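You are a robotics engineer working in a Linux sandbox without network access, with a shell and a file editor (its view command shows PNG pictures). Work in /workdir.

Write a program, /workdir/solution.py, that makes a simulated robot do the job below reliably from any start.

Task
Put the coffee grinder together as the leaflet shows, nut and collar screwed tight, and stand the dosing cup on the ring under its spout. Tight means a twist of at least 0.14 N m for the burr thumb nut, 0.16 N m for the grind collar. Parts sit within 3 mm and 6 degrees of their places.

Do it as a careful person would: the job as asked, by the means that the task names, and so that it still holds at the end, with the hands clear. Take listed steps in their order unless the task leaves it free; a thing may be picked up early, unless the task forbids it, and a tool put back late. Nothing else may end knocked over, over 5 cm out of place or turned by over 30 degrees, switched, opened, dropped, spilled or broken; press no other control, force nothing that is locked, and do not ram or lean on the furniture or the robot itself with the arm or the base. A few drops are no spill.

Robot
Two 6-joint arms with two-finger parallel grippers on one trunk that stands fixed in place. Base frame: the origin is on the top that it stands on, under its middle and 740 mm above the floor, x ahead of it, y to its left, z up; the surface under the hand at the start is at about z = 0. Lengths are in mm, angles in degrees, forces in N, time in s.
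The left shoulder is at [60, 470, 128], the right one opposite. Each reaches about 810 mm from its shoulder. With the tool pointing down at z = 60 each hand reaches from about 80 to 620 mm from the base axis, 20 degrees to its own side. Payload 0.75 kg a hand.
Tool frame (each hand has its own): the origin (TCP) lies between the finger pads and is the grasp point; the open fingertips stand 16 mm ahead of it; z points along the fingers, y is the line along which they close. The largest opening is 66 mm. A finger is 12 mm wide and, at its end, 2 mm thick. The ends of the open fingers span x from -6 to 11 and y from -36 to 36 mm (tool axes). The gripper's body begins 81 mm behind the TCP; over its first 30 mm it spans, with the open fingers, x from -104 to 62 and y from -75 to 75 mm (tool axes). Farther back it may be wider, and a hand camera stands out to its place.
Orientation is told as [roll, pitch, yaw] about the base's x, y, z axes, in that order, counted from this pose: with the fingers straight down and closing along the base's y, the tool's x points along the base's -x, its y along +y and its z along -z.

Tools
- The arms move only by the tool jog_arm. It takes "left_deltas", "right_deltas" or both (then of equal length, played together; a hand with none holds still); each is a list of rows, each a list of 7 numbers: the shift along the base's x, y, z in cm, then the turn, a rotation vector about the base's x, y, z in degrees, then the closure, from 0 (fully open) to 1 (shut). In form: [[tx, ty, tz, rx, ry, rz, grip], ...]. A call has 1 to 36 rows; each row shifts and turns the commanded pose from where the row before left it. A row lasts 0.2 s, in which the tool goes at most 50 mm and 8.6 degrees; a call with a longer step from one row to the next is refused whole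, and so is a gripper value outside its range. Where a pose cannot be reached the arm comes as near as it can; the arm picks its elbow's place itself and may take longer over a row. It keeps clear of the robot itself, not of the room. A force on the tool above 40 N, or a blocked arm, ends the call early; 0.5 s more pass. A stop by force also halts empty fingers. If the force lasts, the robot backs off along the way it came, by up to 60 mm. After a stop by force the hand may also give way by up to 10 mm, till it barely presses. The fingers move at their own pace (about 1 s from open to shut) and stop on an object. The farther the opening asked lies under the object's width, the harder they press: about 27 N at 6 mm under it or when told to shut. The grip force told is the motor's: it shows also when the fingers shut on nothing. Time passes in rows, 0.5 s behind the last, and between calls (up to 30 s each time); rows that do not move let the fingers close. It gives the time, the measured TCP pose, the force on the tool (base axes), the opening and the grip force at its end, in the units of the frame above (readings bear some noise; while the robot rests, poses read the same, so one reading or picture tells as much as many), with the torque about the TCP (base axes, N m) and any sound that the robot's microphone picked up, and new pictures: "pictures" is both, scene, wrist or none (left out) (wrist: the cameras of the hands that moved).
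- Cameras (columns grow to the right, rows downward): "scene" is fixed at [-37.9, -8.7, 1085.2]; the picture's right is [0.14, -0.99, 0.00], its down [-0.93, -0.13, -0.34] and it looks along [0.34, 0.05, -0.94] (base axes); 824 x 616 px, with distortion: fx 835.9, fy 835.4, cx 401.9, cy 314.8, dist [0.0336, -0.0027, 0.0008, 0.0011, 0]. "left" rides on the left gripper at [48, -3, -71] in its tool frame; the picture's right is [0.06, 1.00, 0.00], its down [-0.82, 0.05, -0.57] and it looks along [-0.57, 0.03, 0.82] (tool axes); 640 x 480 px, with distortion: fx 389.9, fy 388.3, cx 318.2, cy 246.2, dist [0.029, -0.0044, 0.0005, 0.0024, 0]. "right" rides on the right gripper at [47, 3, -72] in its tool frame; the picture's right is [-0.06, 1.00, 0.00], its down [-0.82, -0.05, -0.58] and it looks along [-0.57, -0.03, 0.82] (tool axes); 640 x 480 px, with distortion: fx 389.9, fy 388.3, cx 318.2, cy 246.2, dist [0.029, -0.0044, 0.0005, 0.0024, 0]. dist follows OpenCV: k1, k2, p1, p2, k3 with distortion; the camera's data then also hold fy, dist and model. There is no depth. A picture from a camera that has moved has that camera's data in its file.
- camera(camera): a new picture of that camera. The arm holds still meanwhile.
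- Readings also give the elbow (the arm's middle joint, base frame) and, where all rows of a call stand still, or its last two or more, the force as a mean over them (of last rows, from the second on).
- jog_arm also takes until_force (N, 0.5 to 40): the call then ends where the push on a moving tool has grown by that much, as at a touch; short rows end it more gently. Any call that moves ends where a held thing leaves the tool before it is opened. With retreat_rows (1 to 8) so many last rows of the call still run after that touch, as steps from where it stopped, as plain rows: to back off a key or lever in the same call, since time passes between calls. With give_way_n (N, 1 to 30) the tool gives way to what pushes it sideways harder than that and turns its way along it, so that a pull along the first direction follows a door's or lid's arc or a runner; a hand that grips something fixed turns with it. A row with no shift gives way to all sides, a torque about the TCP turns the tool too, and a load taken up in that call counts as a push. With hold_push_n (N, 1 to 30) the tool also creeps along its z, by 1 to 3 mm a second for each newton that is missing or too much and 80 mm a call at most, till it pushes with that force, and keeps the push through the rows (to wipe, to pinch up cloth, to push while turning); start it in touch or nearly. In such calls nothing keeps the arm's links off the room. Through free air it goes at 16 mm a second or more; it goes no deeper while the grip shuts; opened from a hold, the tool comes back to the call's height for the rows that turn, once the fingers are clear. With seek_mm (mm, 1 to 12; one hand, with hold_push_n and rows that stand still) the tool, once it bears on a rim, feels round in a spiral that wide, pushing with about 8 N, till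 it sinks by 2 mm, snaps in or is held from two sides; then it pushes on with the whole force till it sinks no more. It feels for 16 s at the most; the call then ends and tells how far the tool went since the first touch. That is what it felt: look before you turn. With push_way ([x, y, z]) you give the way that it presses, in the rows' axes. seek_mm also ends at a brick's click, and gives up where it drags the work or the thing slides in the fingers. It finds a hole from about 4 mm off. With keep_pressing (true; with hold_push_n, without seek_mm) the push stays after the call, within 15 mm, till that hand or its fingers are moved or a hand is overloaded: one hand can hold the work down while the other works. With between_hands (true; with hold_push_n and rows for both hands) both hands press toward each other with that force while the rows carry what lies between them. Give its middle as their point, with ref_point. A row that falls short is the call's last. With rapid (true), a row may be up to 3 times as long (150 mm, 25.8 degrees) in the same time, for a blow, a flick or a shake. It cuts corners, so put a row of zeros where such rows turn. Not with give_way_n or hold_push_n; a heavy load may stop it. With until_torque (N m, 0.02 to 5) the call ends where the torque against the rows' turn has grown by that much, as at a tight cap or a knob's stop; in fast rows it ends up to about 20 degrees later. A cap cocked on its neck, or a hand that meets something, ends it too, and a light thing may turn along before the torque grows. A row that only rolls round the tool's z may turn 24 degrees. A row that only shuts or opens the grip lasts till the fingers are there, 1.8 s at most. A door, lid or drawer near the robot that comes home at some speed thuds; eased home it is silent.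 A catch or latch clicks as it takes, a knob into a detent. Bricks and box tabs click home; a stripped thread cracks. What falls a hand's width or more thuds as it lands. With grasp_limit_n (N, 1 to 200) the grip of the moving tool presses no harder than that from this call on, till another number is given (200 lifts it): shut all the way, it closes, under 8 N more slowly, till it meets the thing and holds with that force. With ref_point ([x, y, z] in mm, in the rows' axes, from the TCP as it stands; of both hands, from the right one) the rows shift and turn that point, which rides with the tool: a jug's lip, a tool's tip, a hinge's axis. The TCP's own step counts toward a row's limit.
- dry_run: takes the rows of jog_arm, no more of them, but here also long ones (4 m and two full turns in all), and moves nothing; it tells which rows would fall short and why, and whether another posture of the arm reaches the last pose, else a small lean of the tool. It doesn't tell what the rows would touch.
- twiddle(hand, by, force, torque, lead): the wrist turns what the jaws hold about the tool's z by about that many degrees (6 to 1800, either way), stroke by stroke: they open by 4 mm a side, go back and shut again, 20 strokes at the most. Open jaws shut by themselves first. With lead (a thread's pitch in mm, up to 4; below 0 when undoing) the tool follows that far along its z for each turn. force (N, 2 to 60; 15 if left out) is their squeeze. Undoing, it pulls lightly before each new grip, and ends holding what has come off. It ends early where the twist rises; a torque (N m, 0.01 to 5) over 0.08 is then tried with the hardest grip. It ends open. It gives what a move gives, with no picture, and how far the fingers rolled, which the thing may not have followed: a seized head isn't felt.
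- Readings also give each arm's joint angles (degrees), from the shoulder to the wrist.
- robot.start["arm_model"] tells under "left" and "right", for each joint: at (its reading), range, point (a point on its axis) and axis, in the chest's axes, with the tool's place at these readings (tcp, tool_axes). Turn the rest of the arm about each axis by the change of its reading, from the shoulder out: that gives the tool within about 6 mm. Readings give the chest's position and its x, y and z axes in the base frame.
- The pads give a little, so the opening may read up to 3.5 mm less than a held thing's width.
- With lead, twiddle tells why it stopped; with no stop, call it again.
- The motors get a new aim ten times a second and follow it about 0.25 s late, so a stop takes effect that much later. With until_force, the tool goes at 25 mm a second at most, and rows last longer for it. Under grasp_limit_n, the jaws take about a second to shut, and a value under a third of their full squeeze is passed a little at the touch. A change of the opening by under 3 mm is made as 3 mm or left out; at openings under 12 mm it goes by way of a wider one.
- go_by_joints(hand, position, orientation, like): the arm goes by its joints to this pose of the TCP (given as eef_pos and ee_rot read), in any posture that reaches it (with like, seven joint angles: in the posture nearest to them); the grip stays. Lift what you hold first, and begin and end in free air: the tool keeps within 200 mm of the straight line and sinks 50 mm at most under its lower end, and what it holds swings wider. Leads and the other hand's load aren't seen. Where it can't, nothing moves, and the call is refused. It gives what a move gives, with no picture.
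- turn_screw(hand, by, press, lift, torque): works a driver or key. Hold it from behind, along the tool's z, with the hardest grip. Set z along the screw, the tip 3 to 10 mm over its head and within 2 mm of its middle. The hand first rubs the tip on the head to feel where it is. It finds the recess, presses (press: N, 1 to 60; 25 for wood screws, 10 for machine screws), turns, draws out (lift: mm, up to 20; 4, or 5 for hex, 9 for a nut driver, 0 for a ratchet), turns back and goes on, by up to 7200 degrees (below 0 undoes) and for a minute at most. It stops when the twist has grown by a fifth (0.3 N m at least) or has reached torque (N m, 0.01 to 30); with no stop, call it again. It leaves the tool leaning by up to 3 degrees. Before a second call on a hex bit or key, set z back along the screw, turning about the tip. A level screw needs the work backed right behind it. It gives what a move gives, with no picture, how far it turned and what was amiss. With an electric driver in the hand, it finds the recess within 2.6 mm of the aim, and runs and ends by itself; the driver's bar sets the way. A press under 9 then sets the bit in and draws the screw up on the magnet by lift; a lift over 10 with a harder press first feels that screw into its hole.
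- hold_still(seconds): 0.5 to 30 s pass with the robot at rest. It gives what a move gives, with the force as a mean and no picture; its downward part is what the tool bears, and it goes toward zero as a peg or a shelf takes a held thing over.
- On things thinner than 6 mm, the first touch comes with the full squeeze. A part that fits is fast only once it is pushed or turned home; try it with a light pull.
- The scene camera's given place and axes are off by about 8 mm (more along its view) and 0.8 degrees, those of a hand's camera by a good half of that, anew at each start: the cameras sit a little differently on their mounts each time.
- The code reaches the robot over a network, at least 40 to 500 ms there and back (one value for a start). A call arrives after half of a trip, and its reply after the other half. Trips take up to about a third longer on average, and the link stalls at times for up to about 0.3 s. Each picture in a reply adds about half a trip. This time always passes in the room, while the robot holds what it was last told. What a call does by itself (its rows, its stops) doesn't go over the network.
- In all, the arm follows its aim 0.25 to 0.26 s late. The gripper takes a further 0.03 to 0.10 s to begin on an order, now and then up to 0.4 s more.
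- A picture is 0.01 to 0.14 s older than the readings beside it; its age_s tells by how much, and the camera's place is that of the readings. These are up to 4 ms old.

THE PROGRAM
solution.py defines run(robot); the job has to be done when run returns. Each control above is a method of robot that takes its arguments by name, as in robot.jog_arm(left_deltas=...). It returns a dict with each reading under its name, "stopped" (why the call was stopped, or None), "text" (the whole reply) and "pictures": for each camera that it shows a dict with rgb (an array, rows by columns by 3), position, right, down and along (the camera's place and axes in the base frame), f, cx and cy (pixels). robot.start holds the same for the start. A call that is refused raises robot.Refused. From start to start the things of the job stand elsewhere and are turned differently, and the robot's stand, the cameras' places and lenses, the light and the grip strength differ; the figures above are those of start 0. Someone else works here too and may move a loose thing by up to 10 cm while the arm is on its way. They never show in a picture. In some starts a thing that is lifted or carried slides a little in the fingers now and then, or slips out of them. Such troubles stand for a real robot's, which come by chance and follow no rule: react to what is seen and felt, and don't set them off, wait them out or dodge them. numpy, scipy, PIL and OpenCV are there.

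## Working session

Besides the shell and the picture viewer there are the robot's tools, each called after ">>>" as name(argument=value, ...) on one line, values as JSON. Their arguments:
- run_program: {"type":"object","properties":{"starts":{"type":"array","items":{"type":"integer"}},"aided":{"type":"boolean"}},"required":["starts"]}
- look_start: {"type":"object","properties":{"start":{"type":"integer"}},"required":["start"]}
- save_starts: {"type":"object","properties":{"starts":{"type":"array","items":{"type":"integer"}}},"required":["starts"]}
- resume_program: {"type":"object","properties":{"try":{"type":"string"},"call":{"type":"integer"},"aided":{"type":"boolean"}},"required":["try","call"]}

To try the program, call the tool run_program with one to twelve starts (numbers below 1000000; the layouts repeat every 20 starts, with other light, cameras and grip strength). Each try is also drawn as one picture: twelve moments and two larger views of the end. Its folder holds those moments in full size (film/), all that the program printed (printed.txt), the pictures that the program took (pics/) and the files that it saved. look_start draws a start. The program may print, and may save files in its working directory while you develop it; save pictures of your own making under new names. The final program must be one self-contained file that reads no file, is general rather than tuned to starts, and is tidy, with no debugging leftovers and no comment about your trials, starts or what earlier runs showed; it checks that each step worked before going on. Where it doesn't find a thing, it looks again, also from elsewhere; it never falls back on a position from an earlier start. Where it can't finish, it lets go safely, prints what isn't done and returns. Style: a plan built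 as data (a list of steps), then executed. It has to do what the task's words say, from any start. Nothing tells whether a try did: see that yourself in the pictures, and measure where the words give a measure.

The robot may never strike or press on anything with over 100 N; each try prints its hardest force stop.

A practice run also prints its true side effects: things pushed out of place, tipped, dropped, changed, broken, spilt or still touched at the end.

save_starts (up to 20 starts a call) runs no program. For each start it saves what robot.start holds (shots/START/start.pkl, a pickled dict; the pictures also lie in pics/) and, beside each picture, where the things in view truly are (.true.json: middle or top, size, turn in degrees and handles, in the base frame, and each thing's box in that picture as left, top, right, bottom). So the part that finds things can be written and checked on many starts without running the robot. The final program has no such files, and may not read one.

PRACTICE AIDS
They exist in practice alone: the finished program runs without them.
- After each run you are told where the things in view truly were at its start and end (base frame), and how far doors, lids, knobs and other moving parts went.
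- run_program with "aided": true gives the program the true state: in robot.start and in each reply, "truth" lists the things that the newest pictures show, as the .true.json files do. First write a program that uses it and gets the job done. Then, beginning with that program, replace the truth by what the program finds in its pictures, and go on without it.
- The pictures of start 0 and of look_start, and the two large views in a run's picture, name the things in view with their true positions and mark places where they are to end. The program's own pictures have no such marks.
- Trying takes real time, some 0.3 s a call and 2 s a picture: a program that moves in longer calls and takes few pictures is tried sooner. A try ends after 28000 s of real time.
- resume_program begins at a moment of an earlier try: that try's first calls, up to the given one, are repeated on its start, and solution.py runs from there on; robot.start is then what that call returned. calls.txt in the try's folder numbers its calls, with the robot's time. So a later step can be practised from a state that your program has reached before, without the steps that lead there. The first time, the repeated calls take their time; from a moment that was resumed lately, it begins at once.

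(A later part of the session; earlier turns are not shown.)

View /workdir/pics/leaf.png

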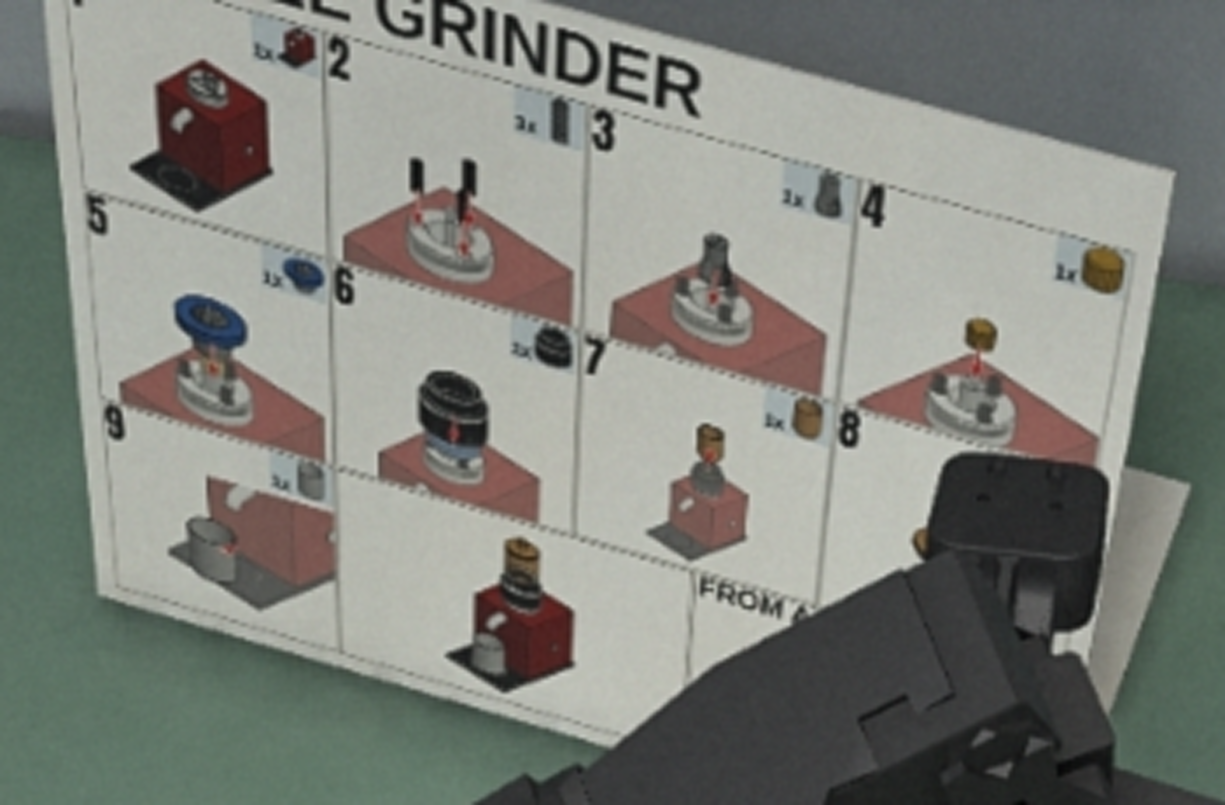

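```bash
cd /workdir
cat > solution.py <<'E'
import numpy as np, pickle, os, sys, time
from scipy.spatial.transform import Rotation as Rot
R0=np.diag([-1.,1,-1])
def Rof(rpy): return Rot.from_euler('xyz',rpy,degrees=True).as_matrix()@R0
def run(robot):
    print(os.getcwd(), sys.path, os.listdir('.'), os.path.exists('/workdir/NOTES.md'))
    print([a for a in dir(robot)])
    s=robot.start
    print(s.keys()); print(s.get('truth'))
    cmd={h:[np.array(s[h+'_eef_pos']),Rof(s[h+'_ee_rot'])] for h in('left','right')}
    log=[]
    def move(h,p,rpy,g=0,pic='wrist'):
        p=np.array(p,float);R=Rof(rpy)
        dp=p-cmd[h][0]; rv=Rot.from_matrix(R@cmd[h][1].T).as_rotvec(degrees=True)
        n=int(max(1,np.ceil(np.linalg.norm(dp)/30),np.ceil(np.linalg.norm(rv)/8)))
        rows=[[*(dp/n/10),*(rv/n),g]]*n+[[0]*6+[g]]*2
        t0=time.time()
        r=robot.jog_arm(**{h+'_deltas':[list(map(float,x)) for x in rows]},pictures=pic)
        cmd[h]=[p,R]
        print(h,'cmd',p,rpy,'->',r[h+'_eef_pos'],r[h+'_ee_rot'],r[h+'_force'],r['stopped'],r['t'],round(time.time()-t0,2))
        log.append(r)
        return r
    r=move('left',[330,270,330],[0,-25,0]); print(r['text']); print(r.keys()); print(r.get('truth'))
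    move('left',[400,330,250],[0,-15,0])
    move('left',[400,200,250],[0,-15,0])
    move('left',[310,175,150],[0,0,0])
    move('left',[310,175,60],[0,0,0])
    move('left',[245,135,60],[0,0,0])
    move('left',[140,113,80],[0,0,0])
    move('left',[140,113,60],[0,-30,0])
    move('left',[229,400,150],[0,0,0])
    move('left',[229,424,70],[0,0,0])
    move('left',[219,424,45],[0,-35,0])
    move('left',[300,400,300],[0,0,0])
    move('right',[310,-39,270],[0,0,0])
    move('right',[325,-39,210],[0,0,0])
    move('right',[325,-39,210],[0,30,0])
    move('right',[325,-39,270],[0,0,0])
    move('right',[274,-246,270],[0,0,0])
    move('right',[274,-246,100],[0,0,0])
    move('right',[274,-246,100],[0,30,0])
    move('right',[399,-363,100],[0,0,0])
    move('right',[399,-363,65],[0,0,0])
    move('right',[483,-216,130],[0,0,0])
    move('right',[483,-216,100],[0,0,0])
    move('right',[499,-72,120],[0,0,0])
    move('right',[499,-72,300],[0,0,0],pic='both')
    pickle.dump(log,open('log.pkl','wb'))
E
```

```text
(no output)
```

>>> run_program(starts=[0], aided=true)

```text
start 0: the program ran to its end; ended at 50 s after 25 calls; force stops 0; side effects: none; picture: runs/002_start0/film.png
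truly, at the start (base frame, mm): coffee grinder middle [281.0, -39.0, 85.0], turned -88.0 degrees; burr spring middle [383.0, 88.0, 13.0], turned 110.0 degrees; burr spring middle [274.0, 100.0, 13.0], turned 157.0 degrees; burr spring middle [310.0, 175.0, 13.0], turned 147.0 degrees; cone burr middle [140.0, 113.0, 17.0], turned 33.0 degrees; ring burr middle [229.0, 424.0, 15.0], turned -87.0 degrees; bean hopper middle [499.0, -72.0, 34.0], turned 159.0 degrees; hopper lid middle [399.0, -363.0, 14.0], turned 127.0 degrees; dosing cup middle [483.0, -216.0, 29.0], turned 134.0 degrees; burr thumb nut middle [245.0, 135.0, 8.0], turned -128.0 degrees; grind collar middle [274.0, -246.0, 26.0], turned -84.0 degrees; spring block middle [370.0, 225.0, 8.0], turned -90.0 degrees; grinder leaflet middle [567.0, 273.0, 133.0], turned -100.0 degrees
truly, at the end (base frame, mm): coffee grinder middle [281.0, -39.0, 85.0], turned -88.0 degrees; burr spring middle [383.0, 88.0, 13.0], turned 110.0 degrees; burr spring middle [274.0, 100.0, 13.0], turned 157.0 degrees; burr spring middle [310.0, 175.0, 13.0], turned 147.0 degrees; cone burr middle [140.0, 113.0, 17.0], turned 33.0 degrees; ring burr middle [229.0, 424.0, 15.0], turned -87.0 degrees; bean hopper middle [499.0, -72.0, 34.0], turned 159.0 degrees; hopper lid middle [399.0, -363.0, 14.0], turned 127.0 degrees; dosing cup middle [483.0, -216.0, 29.0], turned 134.0 degrees; burr thumb nut middle [245.0, 135.0, 8.0], turned -128.0 degrees; grind collar middle [274.0, -246.0, 26.0], turned -84.0 degrees; spring block middle [370.0, 225.0, 8.0], turned -90.0 degrees; grinder leaflet middle [567.0, 273.0, 133.0], turned -100.0 degrees
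-6.4] None 6.7 1.83
left cmd [310. 175. 150.] [0, 0, 0] -> [308.7, 176.8, 153.2] [-0.4, 0.1, 0.1] [2.0, -1.6, 1.4] None 8.8 1.98
left cmd [310. 175.  60.] [0, 0, 0] -> [307.1, 178.1, 67.9] [-0.9, -0.3, 0.2] [0.9, -0.2, 4.2] None 10.5 1.51
left cmd [245. 135.  60.] [0, 0, 0] -> [243.0, 140.8, 62.1] [-0.1, 0.2, 0.2] [2.2, -3.1, 1.0] None 12.1 1.59
left cmd [140. 113.  80.] [0, 0, 0] -> [138.4, 117.3, 77.2] [0.3, -0.1, 0.1] [2.4, -8.7, -2.1] None 14.0 1.82
left cmd [140. 113.  60.] [0, -30, 0] -> [139.2, 114.5, 68.5] [-1.3, -30.0, 0.1] [0.7, -0.6, 2.4] None 15.8 1.74
left cmd [229. 400. 150.] [0, 0, 0] -> [224.6, 400.5, 157.6] [-0.8, 0.3, 0.0] [-1.2, 0.2, -5.8] None 19.1 2.57
left cmd [229. 424.  70.] [0, 0, 0] -> [226.9, 427.0, 81.6] [-1.0, -0.6, -0.1] [-0.3, -0.6, 5.2] None 20.8 1.85
left cmd [219. 424.  45.] [0, -35, 0] -> [218.4, 427.6, 56.5] [-1.0, -29.9, 0.1] [5.3, -1.7, 2.7] None 22.6 1.9
left cmd [300. 400. 300.] [0, 0, 0] -> [298.5, 404.1, 309.6] [-1.1, 4.7, -0.1] [-6.5, 0.7, -7.1] None 25.5 2.49
right cmd [310. -39. 270.] [0, 0, 0] -> [310.3, -40.4, 272.5] [0.2, -0.3, 0.2] [2.3, 2.6, 5.8] None 27.6 2.33
right cmd [325. -39. 210.] [0, 0, 0] -> [326.1, -36.6, 192.8] [-1.6, 0.8, 0.1] [10.6, 17.0, 6.7] None 29.2 1.67
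right cmd [325. -39. 210.] [0, 30, 0] -> [323.9, -40.6, 208.7] [0.5, 20.9, -0.3] [-6.8, -6.0, -3.6] None 30.7 1.63
right cmd [325. -39. 270.] [0, 0, 0] -> [326.3, -39.0, 254.3] [-1.3, -7.8, 0.2] [8.4, 15.0, 7.6] None 32.5 2.08
right cmd [ 274. -246.  270.] [0, 0, 0] -> [274.8, -246.2, 266.6] [-0.3, -8.2, 0.1] [5.7, 6.8, 5.1] None 35.2 2.45
right cmd [ 274. -246.  100.] [0, 0, 0] -> [272.7, -249.9, 107.3] [0.9, -9.1, 0.0] [0.2, 1.4, 4.9] None 37.5 1.99
right cmd [ 274. -246.  100.] [0, 30, 0] -> [269.8, -251.7, 102.6] [0.6, 20.9, -0.2] [-7.4, -4.8, -1.3] None 39.3 1.94
right cmd [ 399. -363.  100.] [0, 0, 0] -> [393.4, -364.1, 95.6] [0.4, -7.2, 0.1] [8.6, 3.4, 0.1] None 41.6 2.19
right cmd [ 399. -363.   65.] [0, 0, 0] -> [395.9, -365.4, 70.7] [1.1, -8.9, 0.0] [1.1, 0.7, 5.4] None 43.0 1.57
right cmd [ 483. -216.  130.] [0, 0, 0] -> [477.2, -220.7, 129.0] [0.8, -8.3, 0.0] [-10.0, -6.6, -2.8] None 45.5 2.32
right cmd [ 483. -216.  100.] [0, 0, 0] -> [479.9, -219.2, 103.6] [1.0, -8.7, 0.1] [2.0, 1.0, 4.2] None 46.8 1.29
right cmd [499. -72. 120.] [0, 0, 0] -> [496.6, -76.2, 116.1] [0.6, -8.4, 0.2] [-15.6, -15.1, -5.1] None 48.8 1.7
right cmd [499. -72. 300.] [0, 0, 0] -> [496.3, -76.4, 147.3] [0.5, -8.3, -0.1] [-2.8, -3.6, 0.1] None 49.9 1.97
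```

```bash
cd /workdir; ls runs/002_start0 runs/002_start0/pics | head -40; cut -c1-900 runs/002_start0/printed.txt | head -40; cat runs/002_start0/calls.txt | cut -c1-300 | head; python3 -c "
import pickle
L=pickle.load(open('runs/002_start0/log.pkl','rb'))
for i in (10,13,14,15,23,24): print(i,[l for l in L[i]['text'].split('\n')])
"
```

```text
runs/002_start0:
calls.txt
film
film.png
log.pkl
pics
printed.txt
solution.py

runs/002_start0/pics:
000_left.json
000_left.png
000_right.json
000_right.png
000_scene.json
000_scene.png
001_left.json
001_left.png
002_left.json
002_left.png
003_left.json
003_left.png
005_left.json
005_left.png
006_left.json
006_left.png
007_left.json
007_left.png
009_left.json
009_left.png
010_left.json
010_left.png
011_left.json
011_left.png
013_left.json
013_left.png
014_left.json
014_left.png
015_left.json
015_left.png
['Refused', '__class__', '__delattr__', '__dict__', '__dir__', '__doc__', '__eq__', '__firstlineno__', '__format__', '__ge__', '__getattr__', '__getattribute__', '__getstate__', '__gt__', '__hash__', '__init__', '__init_subclass__', '__le__', '__lt__', '__module__', '__ne__', '__new__', '__reduce__', '__reduce_ex__', '__repr__', '__setattr__', '__sizeof__', '__static_attributes__', '__str__', '__subclasshook__', '__weakref__', '_answer', '_n', 'start']
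dict_keys(['stopped', 'text', 't', 'left_eef_pos', 'left_ee_rot', 'left_force', 'left_ft_torque', 'left_width', 'left_gripper_force', 'left_joint angles', 'left_elbow', 'right_eef_pos', 'right_ee_rot', 'right_force', 'right_ft_torque', 'right_width', 'right_gripper_force', 'right_joint angles', 'right_elbow', 'chest position', 'chest axes', 'truth', 'pictures', 'arm_model'])
[{'name': 'coffee grinder', 'centre': [281.0, -39.0, 85.0], 'size': [124.0, 214.0, 170.0], 'yaw': -88.0, 'tilt': 0, 'foot_top_z': [0.0, 170.0]}, {'name': 'burr spring', 'centre': [383.0, 88.0, 13.0], 'size': [10.0, 10.0, 26.0], 'yaw': 110.0, 'tilt': 0, 'foot_top_z': [0.0, 26.0]}, {'name': 'burr spring', 'centre': [274.0, 100.0, 13.0], 'size': [10.0, 10.0, 26.0], 'yaw': 157.0, 'tilt': 0, 'foot_top_z': [0.0, 26.0]}, {'name': 'burr spring', 'centre': [310.0, 175.0, 13.0], 'size': [10.0, 10.0, 26.0], 'yaw': 147.0, 'tilt': 0, 'foot_top_z': [0.0, 26.0]}, {'name': 'cone burr', 'centre': [140.0, 113.0, 17.0], 'size': [26.0, 26.0, 34.0], 'yaw': 33.0, 'tilt': 0, 'foot_top_z': [0.0, 34.0]}, {'name': 'ring burr', 'centre': [229.0, 424.0, 15.0], 'size': [58.0, 58.0, 30.0], 'yaw': -87.0, 'tilt': 0, 'foot_top_z': [0.0, 30.0]}, {'name': 'bean hopper', 'centre': [499.0, -72.0, 34.0], 'size': [58.0, 58.0,
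left cmd [330. 270. 330.] [0, -25, 0] -> [329.8, 269.1, 329.6] [-0.1, -24.4, -0.5] [4.7, -7.0, 7.0] None 2.6 2.09
t: 2.6
left_eef_pos: [329.8, 269.1, 329.6]
left_ee_rot: [-0.1, -24.4, -0.5]
left_force: [4.7, -7.0, 7.0]
left_mean force: [4.29, -6.08, 6.5]
left_ft_torque: [0.19, 0.25, 0.09]
left_width: 66.0
left_gripper_force: 0.1
left_joint angles: [46.8, -14.1, 0.0, 89.0, -17.3, 87.8, 44.2]
left_elbow: [48.9, 480.8, 434.1]
right_eef_pos: [313.6, -164.9, 268.7]
right_ee_rot: [-0.4, 0.3, 0.1]
right_force: [3.2, 4.3, 5.2]
right_mean force: [3.6, 4.86, 4.73]
right_ft_torque: [-0.19, 0.18, 0.0]
right_width: 66.0
right_gripper_force: 0.1
right_joint angles: [50.2, 8.5, 0.0, 71.4, 0.0, 100.6, 50.1]
right_elbow: [126.1, -391.0, 416.0]
left joints allow a turn about the tool's z of: [220.0, -130.0]
chest position: [-0.1, 0.0, 127.9]
chest axes: [[1.0, 0.0, 0.0], [0.0, 1.0, 0.0], [0.0, 0.0, 1.0]]
dict_keys(['stopped', 'text', 't', 'left_eef_pos', 'left_ee_rot', 'left_force', 'left_mean force', 'left_ft_torque', 'left_width', 'left_gripper_force', 'left_joint angles', 'left_elbow', 'right_eef_pos', 'right_ee_rot', 'right_force', 'right_mean force', 'right_ft_torque', 'right_width', 'right_gripper_force', 'right_joint angles', 'right_elbow', "left joints allow a turn about the tool's z of", 'chest position', 'chest axes', 'truth', 'pictures'])
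[{'name': 'coffee grinder', 'centre': [281.0, -39.0, 85.0], 'size': [124.0, 214.0, 170.0], 'yaw': -88.0, 'tilt': 0, 'foot_top_z': [0.0, 170.0]}, {'name': 'burr spring', 'centre': [383.0, 88.0, 13.0], 'size': [10.0, 10.0, 26.0], 'yaw': 110.0, 'tilt': 0, 'foot_top_z': [0.0, 26.0]}, {'name': 'burr spring', 'centre': [274.0, 100.0, 13.0], 'size': [10.0, 10.0, 26.0], 'yaw': 157.0, 'tilt': 0, 'foot_top_z': [0.0, 26.0]}, {'name': 'burr spring', 'centre': [310.0, 175.0, 13.0], 'size': [10.0, 10.0, 26.0], 'yaw': 147.0, 'tilt': 0, 'foot_top_z': [0.0, 26.0]}, {'name': 'cone burr', 'centre': [140.0, 113.0, 17.0], 'size': [26.0, 26.0, 34.0], 'yaw': 33.0, 'tilt': 0, 'foot_top_z': [0.0, 34.0]}, {'name': 'ring burr', 'centre': [229.0, 424.0, 15.0], 'size': [58.0, 58.0, 30.0], 'yaw': -87.0, 'tilt': 0, 'foot_top_z': [0.0, 30.0]}, {'name': 'bean hopper', 'centre': [499.0, -72.0, 34.0], 'size': [58.0, 58.0,
left cmd [400. 330. 250.] [0, -15, 0] -> [397.8, 330.5, 258.8] [-1.1, -15.5, -0.2] [-0.7, -0.6, 3.2] None 4.7 1.89
left cmd [400. 200. 250.] [0, -15, 0] -> [397.9, 203.0, 254.6] [-0.7, -15.0, -0.4] [-6.9, 7.5, -6.4] None 6.7 1.83
left cmd [310. 175. 150.] [0, 0, 0] -> [308.7, 176.8, 153.2] [-0.4, 0.1, 0.1] [2.0, -1.6, 1.4] None 8.8 1.98
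left cmd [310. 175.  60.] [0, 0, 0] -> [307.1, 178.1, 67.9] [-0.9, -0.3, 0.2] [0.9, -0.2, 4.2] None 10.5 1.51
left cmd [245. 135.  60.] [0, 0, 0] -> [243.0, 140.8, 62.1] [-0.1, 0.2, 0.2] [2.2, -3.1, 1.0] None 12.1 1.59
left cmd [140. 113.  80.] [0, 0, 0] -> [138.4, 117.3, 77.2] [0.3, -0.1, 0.1] [2.4, -8.7, -2.1] None 14.0 1.82
left cmd [140. 113.  60.] [0, -30, 0] -> [139.2, 114.5, 68.5] [-1.3, -30.0, 0.1] [0.7, -0.6, 2.4] None 15.8 1.74
left cmd [229. 400. 150.] [0, 0, 0] -> [224.6, 400.5, 157.6] [-0.8, 0.3, 0.0] [-1.2, 0.2, -5.8] None 19.1 2.57
left cmd [229. 424.  70.] [0, 0, 0] -> [226.9, 427.0, 81.6] [-1.0, -0.6, -0.1] [-0.3, -0.6, 5.2] None 20.8 1.85
left cmd [219. 424.  45.] [0, -35, 0] -> [218.4, 427.6, 56.5] [-1.0, -29.9, 0.1] [5.3, -1.7, 2.7] None 22.6 1.9
left cmd [300. 400. 300.] [0, 0, 0] -> [298.5, 404.1, 309.6] [-1.1, 4.7, -0.1] [-6.5, 0.7, -7.1] None 25.5 2.49
1 2.6 s jog_arm
2 4.7 s jog_arm
3 6.7 s jog_arm
4 8.8 s jog_arm
5 10.5 s jog_arm
6 12.1 s jog_arm
7 14.0 s jog_arm
8 15.8 s jog_arm
9 19.1 s jog_arm
10 20.8 s jog_arm
10 ['t: 22.6', 'left_eef_pos: [218.4, 427.6, 56.5]', 'left_ee_rot: [-1.0, -29.9, 0.1]', 'left_force: [5.3, -1.7, 2.7]', 'left_ft_torque: [0.15, 0.27, 0.14]', 'left_width: 66.0', 'left_gripper_force: 0.2', 'left_joint angles: [33.7, -51.9, 0.0, 167.7, -23.8, 40.7, 48.4]', 'left_elbow: [-106.0, 580.9, 360.0]', "left hand out of reach, approached as far as the arm can: row 5 (row 5: the arm would meet the robot's body; short by 4.0 mm and 5.0 degrees)", 'right_eef_pos: [313.4, -165.4, 268.3]', 'right_ee_rot: [-0.4, 0.3, 0.1]', 'right_force: [1.0, 0.9, 0.1]', 'right_ft_torque: [-0.06, 0.04, -0.04]', 'right_width: 66.0', 'right_gripper_force: 0.1', 'right_joint angles: [50.2, 8.4, 0.0, 71.7, 0.0, 100.5, 50.1]', 'right_elbow: [126.1, -391.0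, 416.0]', "left joints allow a turn about the tool's z of: [20.0, 0.0]", 'chest position: [-0.1, 0.0, 127.9]', 'chest axes: [[1.0, 0.0, 0.0], [0.0, 1.0, 0.0], [0.0, 0.0, 1.0]]']
13 ['t: 29.2', 'left_eef_pos: [298.8, 404.2, 310.4]', 'left_ee_rot: [-1.1, 4.6, -0.1]', 'left_force: [-5.5, 1.2, -4.7]', 'left_mean force: [-5.31, 0.88, -5.41]', 'left_ft_torque: [-0.02, -0.26, 0.05]', 'left_width: 66.0', 'left_gripper_force: 0.1', 'left_joint angles: [13.7, -16.4, 0.0, 91.6, 2.3, 109.1, 14.3]', 'left_elbow: [32.9, 476.9, 432.8]', 'right_eef_pos: [326.1, -36.6, 192.8]', 'right_ee_rot: [-1.6, 0.8, 0.1]', 'right_force: [10.6, 17.0, 6.7]', 'right_mean force: [9.74, 17.44, 5.96]', 'right_ft_torque: [-0.26, 0.16, 0.03]', 'right_width: 66.0', 'right_gripper_force: 0.1', 'right_joint angles: [58.5, 34.5, 0.0, 45.8, -0.1, 101.5, 58.4]', 'right_elbow: [174.0, -283.0, 342.0]', "right joints allow a turn about the tool's z of: [110.0, -230.0]", 'chest position: [-0.1, 0.0, 127.9]', 'chest axes: [[1.0, 0.0, 0.0], [0.0, 1.0, 0.0], [0.0, 0.0, 1.0]]']
14 ['t: 30.7', 'left_eef_pos: [298.9, 404.2, 310.6]', 'left_ee_rot: [-1.2, 4.6, -0.1]', 'left_force: [-3.6, 0.3, -4.8]', 'left_ft_torque: [-0.01, -0.23, 0.05]', 'left_width: 66.0', 'left_gripper_force: 0.0', 'left_joint angles: [13.6, -16.4, 0.0, 91.5, 2.3, 109.1, 14.3]', 'left_elbow: [32.9, 476.9, 432.8]', 'right_eef_pos: [323.9, -40.6, 208.7]', 'right_ee_rot: [0.5, 20.9, -0.3]', 'right_force: [-6.8, -6.0, -3.6]', 'right_ft_torque: [0.24, -0.18, -0.09]', 'right_width: 66.0', 'right_gripper_force: 0.2', 'right_joint angles: [51.9, 50.0, 0.0, 16.5, 20.5, 124.6, 62.3]', 'right_elbow: [226.0, -259.0, 275.0]', 'right hand out of reach, approached as far as the arm can: row 4 (row 4: joint 5 at its end (1 is at the shoulder); short by 1.0 mm and 6.0 degrees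)', "right joints allow a turn about the tool's z of: [110.0, -230.0]", 'chest position: [-0.1, 0.0, 127.9]', 'chest axes: [[1.0, 0.0, 0.0], [0.0, 1.0, 0.0], [0.0, 0.0, 1.0]]']
15 ['t: 32.5', 'left_eef_pos: [299.1, 404.0, 310.8]', 'left_ee_rot: [-1.2, 4.6, 0.0]', 'left_force: [-4.5, 0.6, -2.9]', 'left_mean force: [-3.84, 0.36, -4.14]', 'left_ft_torque: [-0.05, -0.22, 0.05]', 'left_width: 66.0', 'left_gripper_force: 0.0', 'left_joint angles: [13.6, -16.4, 0.0, 91.5, 2.3, 109.1, 14.3]', 'left_elbow: [33.0, 475.9, 432.9]', 'right_eef_pos: [326.3, -39.0, 254.3]', 'right_ee_rot: [-1.3, -7.8, 0.2]', 'right_force: [8.4, 15.0, 7.6]', 'right_mean force: [10.29, 17.85, 8.72]', 'right_ft_torque: [-0.19, 0.18, -0.01]', 'right_width: 66.0', 'right_gripper_force: 0.0', 'right_joint angles: [61.2, 34.0, 0.0, 34.8, -7.8, 108.4, 58.4]', 'right_elbow: [164.1, -280.1, 344.0]', "right joints allow a turn about the tool's z of: [110.0, -230.0]", 'chest position: [-0.1, 0.0, 127.9]', 'chest axes: [[1.0, 0.0, 0.0], [0.0, 1.0, 0.0], [0.0, 0.0, 1.0]]']
23 ['t: 48.8', 'left_eef_pos: [299.6, 404.1, 311.2]', 'left_ee_rot: [-1.2, 4.6, 0.0]', 'left_force: [-1.6, 0.9, -1.4]', 'left_mean force: [-2.17, 0.31, -1.14]', 'left_ft_torque: [0.03, -0.04, 0.02]', 'left_width: 66.0', 'left_gripper_force: 0.0', 'left_joint angles: [13.6, -16.2, 0.0, 91.3, 2.4, 109.2, 14.2]', 'left_elbow: [34.0, 476.0, 432.9]', 'right_eef_pos: [496.6, -76.2, 116.1]', 'right_ee_rot: [0.6, -8.4, 0.2]', 'right_force: [-15.6, -15.1, -5.1]', 'right_mean force: [-13.35, -13.19, -4.03]', 'right_ft_torque: [0.25, -0.17, 0.05]', 'right_width: 66.0', 'right_gripper_force: 0.0', 'right_joint angles: [43.9, 49.9, 0.0, 32.9, -5.3, 90.8, 43.2]', 'right_elbow: [253.1, -284.2, 276.0]', "right joints allow a turn about the tool's z of: [130.0, -210.0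]", 'chest position: [-0.1, 0.0, 127.9]', 'chest axes: [[1.0, 0.0, 0.0], [0.0, 1.0, 0.0], [0.0, 0.0, 1.0]]']
24 ['t: 49.9', 'left_eef_pos: [299.6, 404.1, 311.2]', 'left_ee_rot: [-1.2, 4.6, 0.0]', 'left_force: [-1.2, 0.5, -1.1]', 'left_ft_torque: [0.02, -0.08, 0.01]', 'left_width: 66.0', 'left_gripper_force: 0.1', 'left_joint angles: [13.6, -16.2, 0.0, 91.3, 2.4, 109.2, 14.2]', 'left_elbow: [34.0, 476.0, 432.9]', 'right_eef_pos: [496.3, -76.4, 147.3]', 'right_ee_rot: [0.5, -8.3, -0.1]', 'right_force: [-2.8, -3.6, 0.1]', 'right_ft_torque: [0.2, -0.17, 0.02]', 'right_width: 66.0', 'right_gripper_force: 0.0', 'right_joint angles: [43.9, 56.8, 0.0, 13.3, -5.5, 103.6, 42.3]', 'right_elbow: [263.9, -272.9, 243.1]', 'right hand out of reach, approached as far as the arm can: row 2 (row 2: the arm is stretched; short by 27.0 mm and 0.0 degrees)', "right joints allow a turn about the tool's z of: [130.0, -210.0]", 'chest position: [-0.1, 0.0, 127.9]', 'chest axes: [[1.0, 0.0, 0.0], [0.0, 1.0, 0.0], [0.0, 0.0, 1.0]]']
```

```bash
cd /workdir; mkdir -p dev; cat > dev/mont.py <<'E'
import cv2,numpy as np,sys,pickle
def mont(ims,cols,path,labels=None,scale=1):
    h=max(i.shape[0] for i in ims); w=max(i.shape[1] for i in ims)
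    out=[]
    for k,im in enumerate(ims):
        o=np.zeros((h,w,3),np.uint8); o[:im.shape[0],:im.shape[1]]=im
        if scale!=1:o=cv2.resize(o,None,fx=scale,fy=scale,interpolation=cv2.INTER_AREA if scale<1 else cv2.INTER_CUBIC)
        cv2.putText(o,str(labels[k] if labels else k),(4,16),0,.5,(0,255,255),1)
        out.append(o)
    while len(out)%cols: out.append(np.zeros_like(out[0]))
    cv2.imwrite(path,np.vstack([np.hstack(out[i:i+cols]) for i in range(0,len(out),cols)]))
E
python3 -c "
import sys;sys.path.insert(0,'dev')
from mont import *
L=pickle.load(open('runs/002_start0/log.pkl','rb'))
g=lambda i:list(L[i]['pictures'].values())[0]['rgb'][::-1,::-1,::-1]
mont([g(i) for i in (1,2,4,5,6,7)],2,'pics/a.png')
mont([g(i) for i in (9,10,12,13,14,17)],2,'pics/b.png')
mont([g(i) for i in (18,20,21,22,23,8)],2,'pics/c.png')
"
```

```text
(no output)
```

View /workdir/pics/a.png

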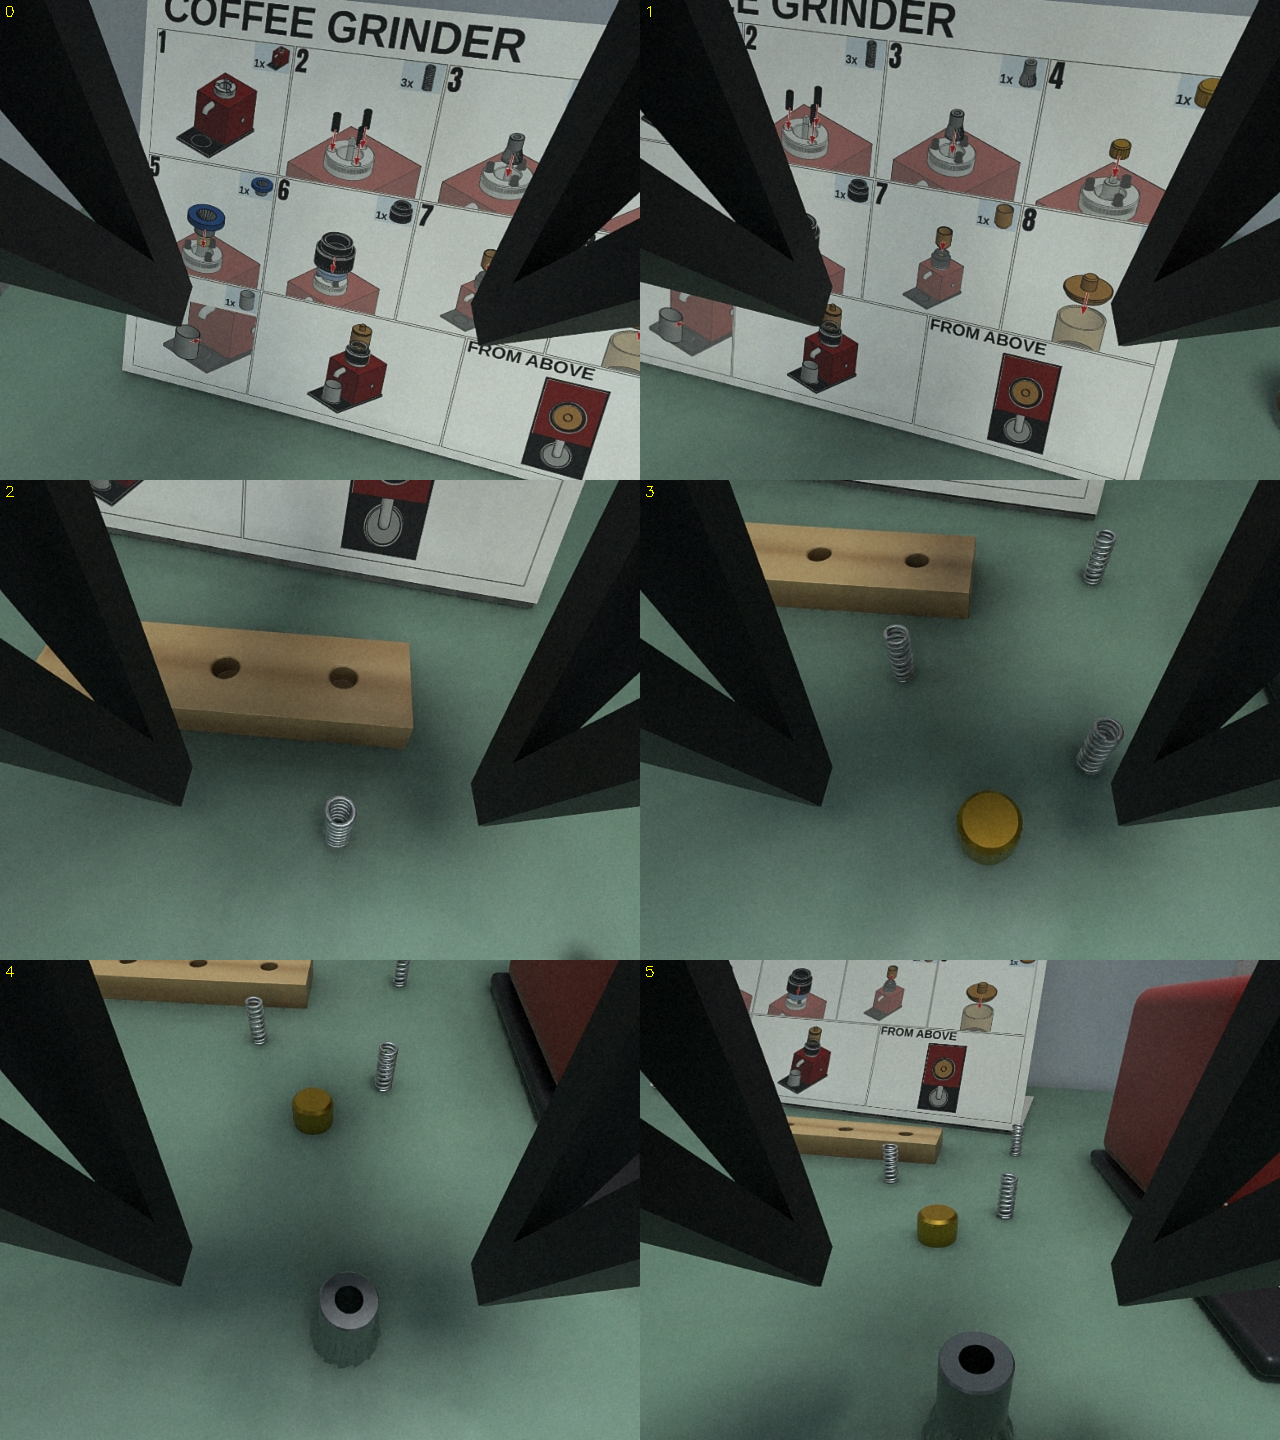

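View /workdir/pics/b.png

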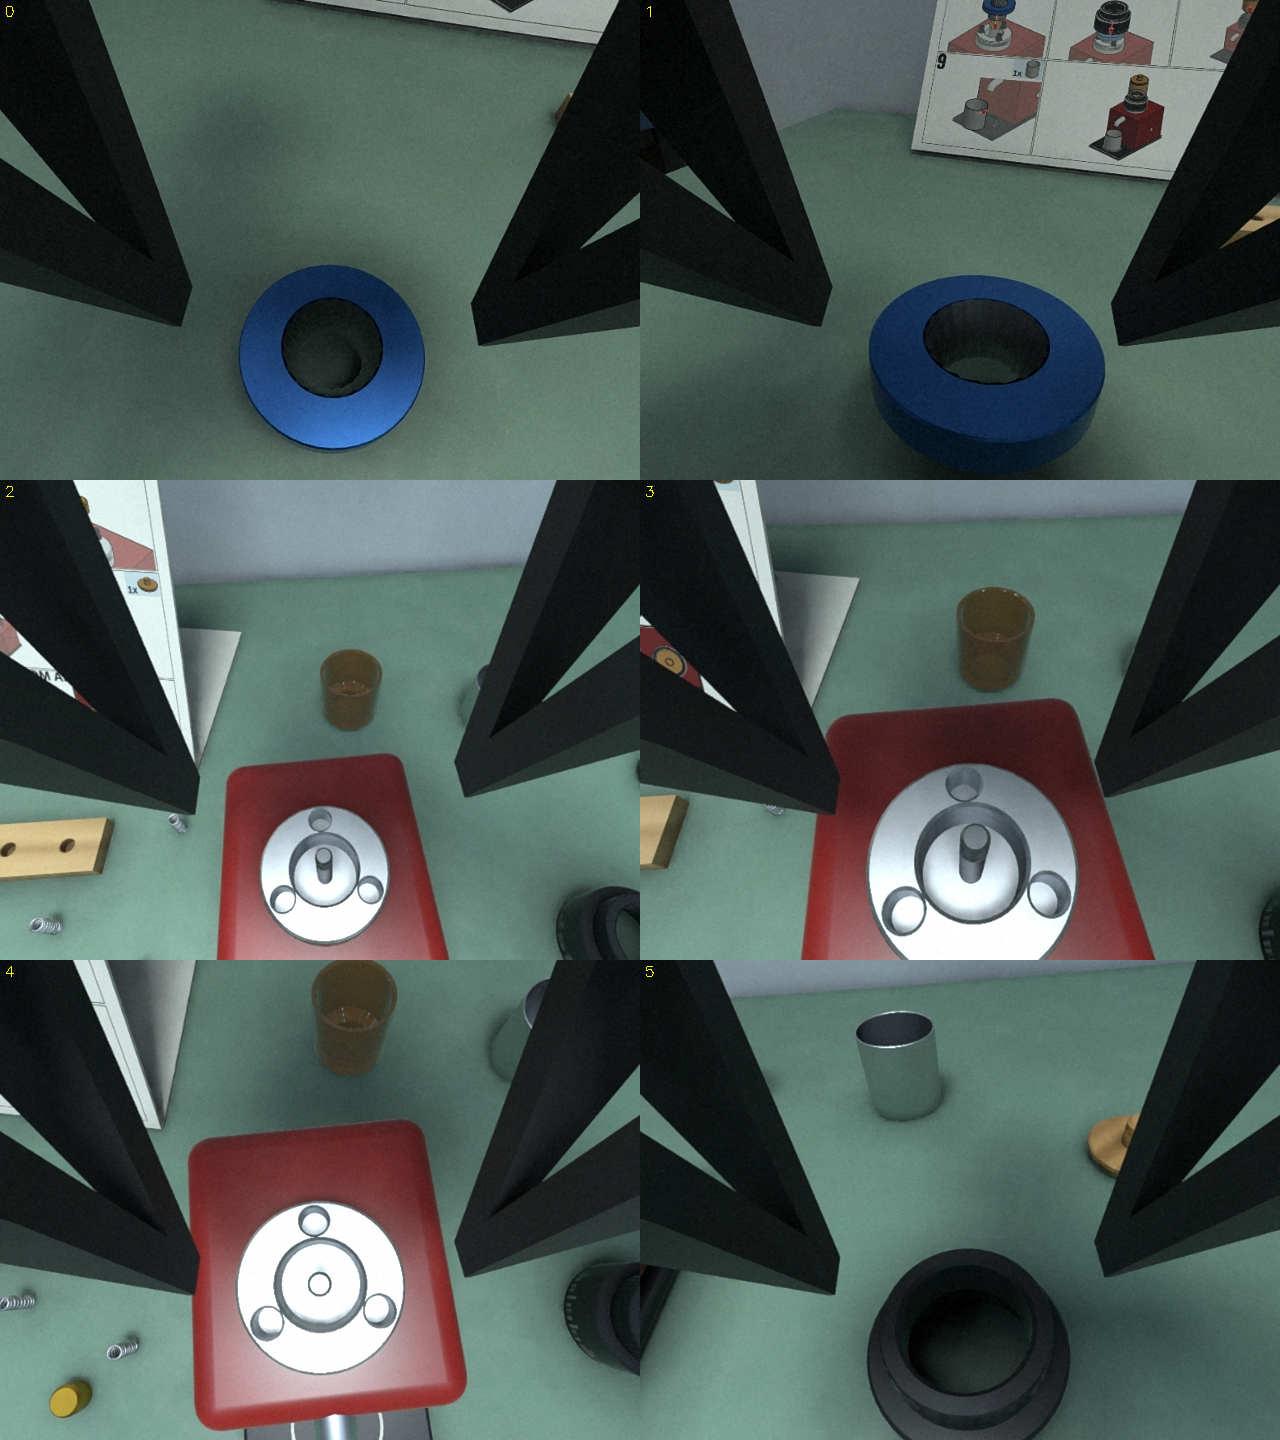

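View /workdir/pics/c.png

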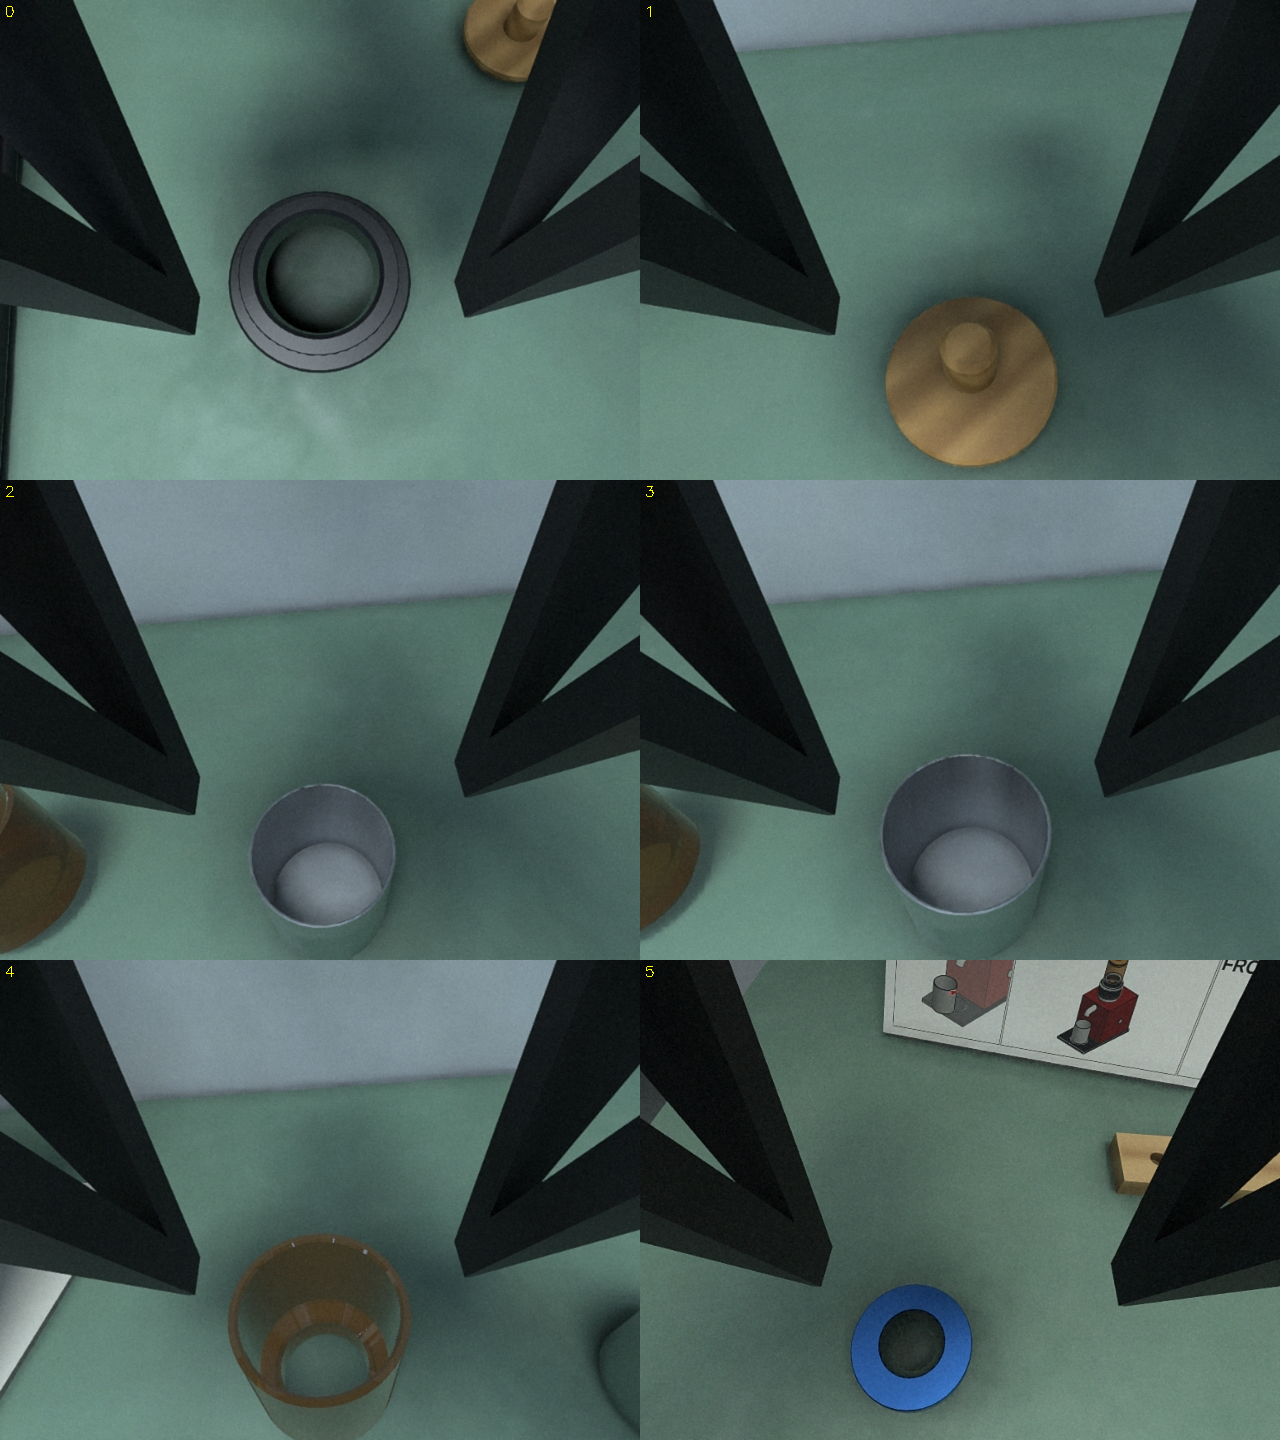

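```bash
cd /workdir; cat > dev/k0.py <<'E'
import pickle,numpy as np
from scipy.spatial.transform import Rotation as Rot
np.set_printoptions(precision=3,suppress=True,linewidth=170)
R0=np.diag([-1.,1,-1])
def Rof(rpy): return Rot.from_euler('xyz',rpy,degrees=True).as_matrix()@R0
for i in (0,1,2,3,15):
    s=pickle.load(open(f'shots/{i}/start.pkl','rb'))
    for h in('left','right'):
        p=s['pictures'][h];R=Rof(s[h+'_ee_rot'])
        print(i,h,R.T@(p['position']-s[h+'_eef_pos']),R.T@p['right'],R.T@p['along'],p['f'],p['fy'],p['cx'],p['cy'],p['dist'])
s=pickle.load(open(f'shots/0/start.pkl','rb'))
def fk(m,q):
    T=np.eye(4)
    for j in range(7):
        a=np.array(m['axis'][j]);
        if not a.any():continue
        M=np.eye(4);M[:3,:3]=Rot.from_rotvec(a/np.linalg.norm(a)*np.radians(q[j]-m['at'][j])).as_matrix();c=np.array(m['point'][j]);M[:3,3]=c-M[:3,:3]@c
        T=T@M
    E=np.eye(4);E[:3,:3]=np.array(m['tool_axes']).T;E[:3,3]=m['tcp']
    return T@E,T
for h in('left','right'):
    m=s['arm_model'][h]
    print(h,'zero',fk(m,[0]*7)[0])
    for j in range(7):
        q=list(m['at']);q[:j]=[0]*j
        T=fk(m,q)[1];print(j,T[:3,:3]@m['point'][j]+T[:3,3],T[:3,:3]@m['axis'][j])
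L=pickle.load(open('runs/002_start0/log.pkl','rb'))
for r in L[::2]:
    h=list(r['pictures'])[-1]
    if h=='scene':continue
    T=fk(s['arm_model'][h],r[h+'_joint angles'])[0]
    print(h,T[:3,3]+[0,0,127.9]-r[h+'_eef_pos'],Rot.from_matrix(T[:3,:3]@Rof(r[h+'_ee_rot']).T).as_rotvec(degrees=True))
E
python3 dev/k0.py; python3 -c "
import sys;sys.path.insert(0,'dev')
from mont import *
g=lambda i,h:cv2.imread(f'shots/{i}/pics/000_{h}.png')[::-1,::-1]
mont([g(i,h) for i in range(1,7) for h in ('left','right')],4,'pics/a.png',scale=.62)
"
```

```text
0 left [ 47.781  -3.34  -72.59 ] [ 0.06   0.998 -0.   ] [-0.574  0.035  0.818] 389.9 388.3 318.2 246.2 [ 0.029 -0.004  0.001  0.002  0.   ]
0 right [ 47.396   2.357 -71.594] [-0.059  0.998 -0.001] [-0.575 -0.033  0.818] 389.9 388.3 318.2 246.2 [ 0.029 -0.004  0.001  0.002  0.   ]
1 left [ 47.798  -3.001 -72.21 ] [ 0.06   0.998 -0.001] [-0.574  0.035  0.818] 389.9 388.3 318.2 246.2 [ 0.029 -0.004  0.001  0.002  0.   ]
1 right [ 47.896   2.682 -71.688] [-0.06   0.998 -0.001] [-0.574 -0.034  0.818] 389.9 388.3 318.2 246.2 [ 0.029 -0.004  0.001  0.002  0.   ]
2 left [ 47.805  -3.044 -72.204] [0.06  0.998 0.001] [-0.574  0.034  0.818] 389.9 388.3 318.2 246.2 [ 0.029 -0.004  0.001  0.002  0.   ]
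2 right [ 47.598   2.355 -71.893] [-0.06   0.998  0.001] [-0.574 -0.035  0.818] 389.9 388.3 318.2 246.2 [ 0.029 -0.004  0.001  0.002  0.   ]
3 left [ 48.206  -3.168 -72.396] [ 0.059  0.998 -0.001] [-0.574  0.035  0.818] 389.9 388.3 318.2 246.2 [ 0.029 -0.004  0.001  0.002  0.   ]
3 right [ 47.591   2.689 -71.685] [-0.062  0.998  0.   ] [-0.574 -0.036  0.818] 389.9 388.3 318.2 246.2 [ 0.029 -0.004  0.001  0.002  0.   ]
15 left [ 47.261  -2.645 -72.005] [ 0.062  0.998 -0.   ] [-0.575  0.036  0.818] 389.9 388.3 318.2 246.2 [ 0.029 -0.004  0.001  0.002  0.   ]
15 right [ 47.22    2.982 -71.513] [-0.058  0.998  0.001] [-0.573 -0.034  0.819] 389.9 388.3 318.2 246.2 [ 0.029 -0.004  0.001  0.002  0.   ]
left zero [[  1.      0.001  -0.001 119.489]
 [ -0.001   1.      0.    470.033]
 [  0.001  -0.      1.    799.785]
 [  0.      0.      0.      1.   ]]
0 [ 60. 470. -48.] [ 0.  0. -1.]
1 [ 60. 470.   0.] [-0.  1.  0.]
2 [ 60. 470.   0.] [0. 0. 0.]
3 [119.498 470.006 300.075] [-0.  1. -0.]
4 [119.515 470.021 500.113] [-0.  0. -1.]
5 [119.557 469.941 600.071] [ 0.  1. -0.]
6 [119.568 469.996 704.779] [-0. -0. -1.]
right zero [[   1.      -0.001   -0.001  119.351]
 [   0.001    1.       0.    -469.949]
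 [   0.001    0.       1.     799.728]
 [   0.       0.       0.       1.   ]]
0 [  60. -470.  -48.] [0. 0. 1.]
1 [  60. -470.    0.] [0. 1. 0.]
2 [  60. -470.    0.] [0. 0. 0.]
3 [ 119.508 -469.985  300.009] [ 0.  1. -0.]
4 [ 119.439 -469.985  500.092] [-0. -0.  1.]
5 [ 119.434 -470.01   600.017] [ 0.  1. -0.]
6 [ 119.421 -470.047  704.823] [-0.  0.  1.]
left [ 0.322  0.065 -0.018] [ 0.052  0.015 -0.036]
left [-0.08  -0.03   0.025] [-0.003  0.065  0.068]
left [ 0.34   0.442 -0.342] [0.064 0.004 0.05 ]
left [-0.402 -0.217  0.009] [0.012 0.032 0.006]
left [-0.249  0.156 -0.225] [0.014 0.077 0.01 ]
left [-0.14   0.12  -0.391] [ 0.065 -0.006 -0.009]
right [ 0.194 -0.008 -0.224] [0.018 0.026 0.003]
right [-0.185  0.106 -0.321] [-0.018  0.061  0.033]
right [ 0.04  -0.507 -0.187] [-0.042 -0.031 -0.004]
right [-0.442 -0.136  0.328] [ 0.061  0.098 -0.004]
right [-0.341 -0.04   0.017] [-0.035  0.019  0.028]
right [-0.012  0.084  0.266] [ 0.042 -0.082  0.041]
right [-0.074  0.262 -0.381] [-0.035  0.056  0.025]
```

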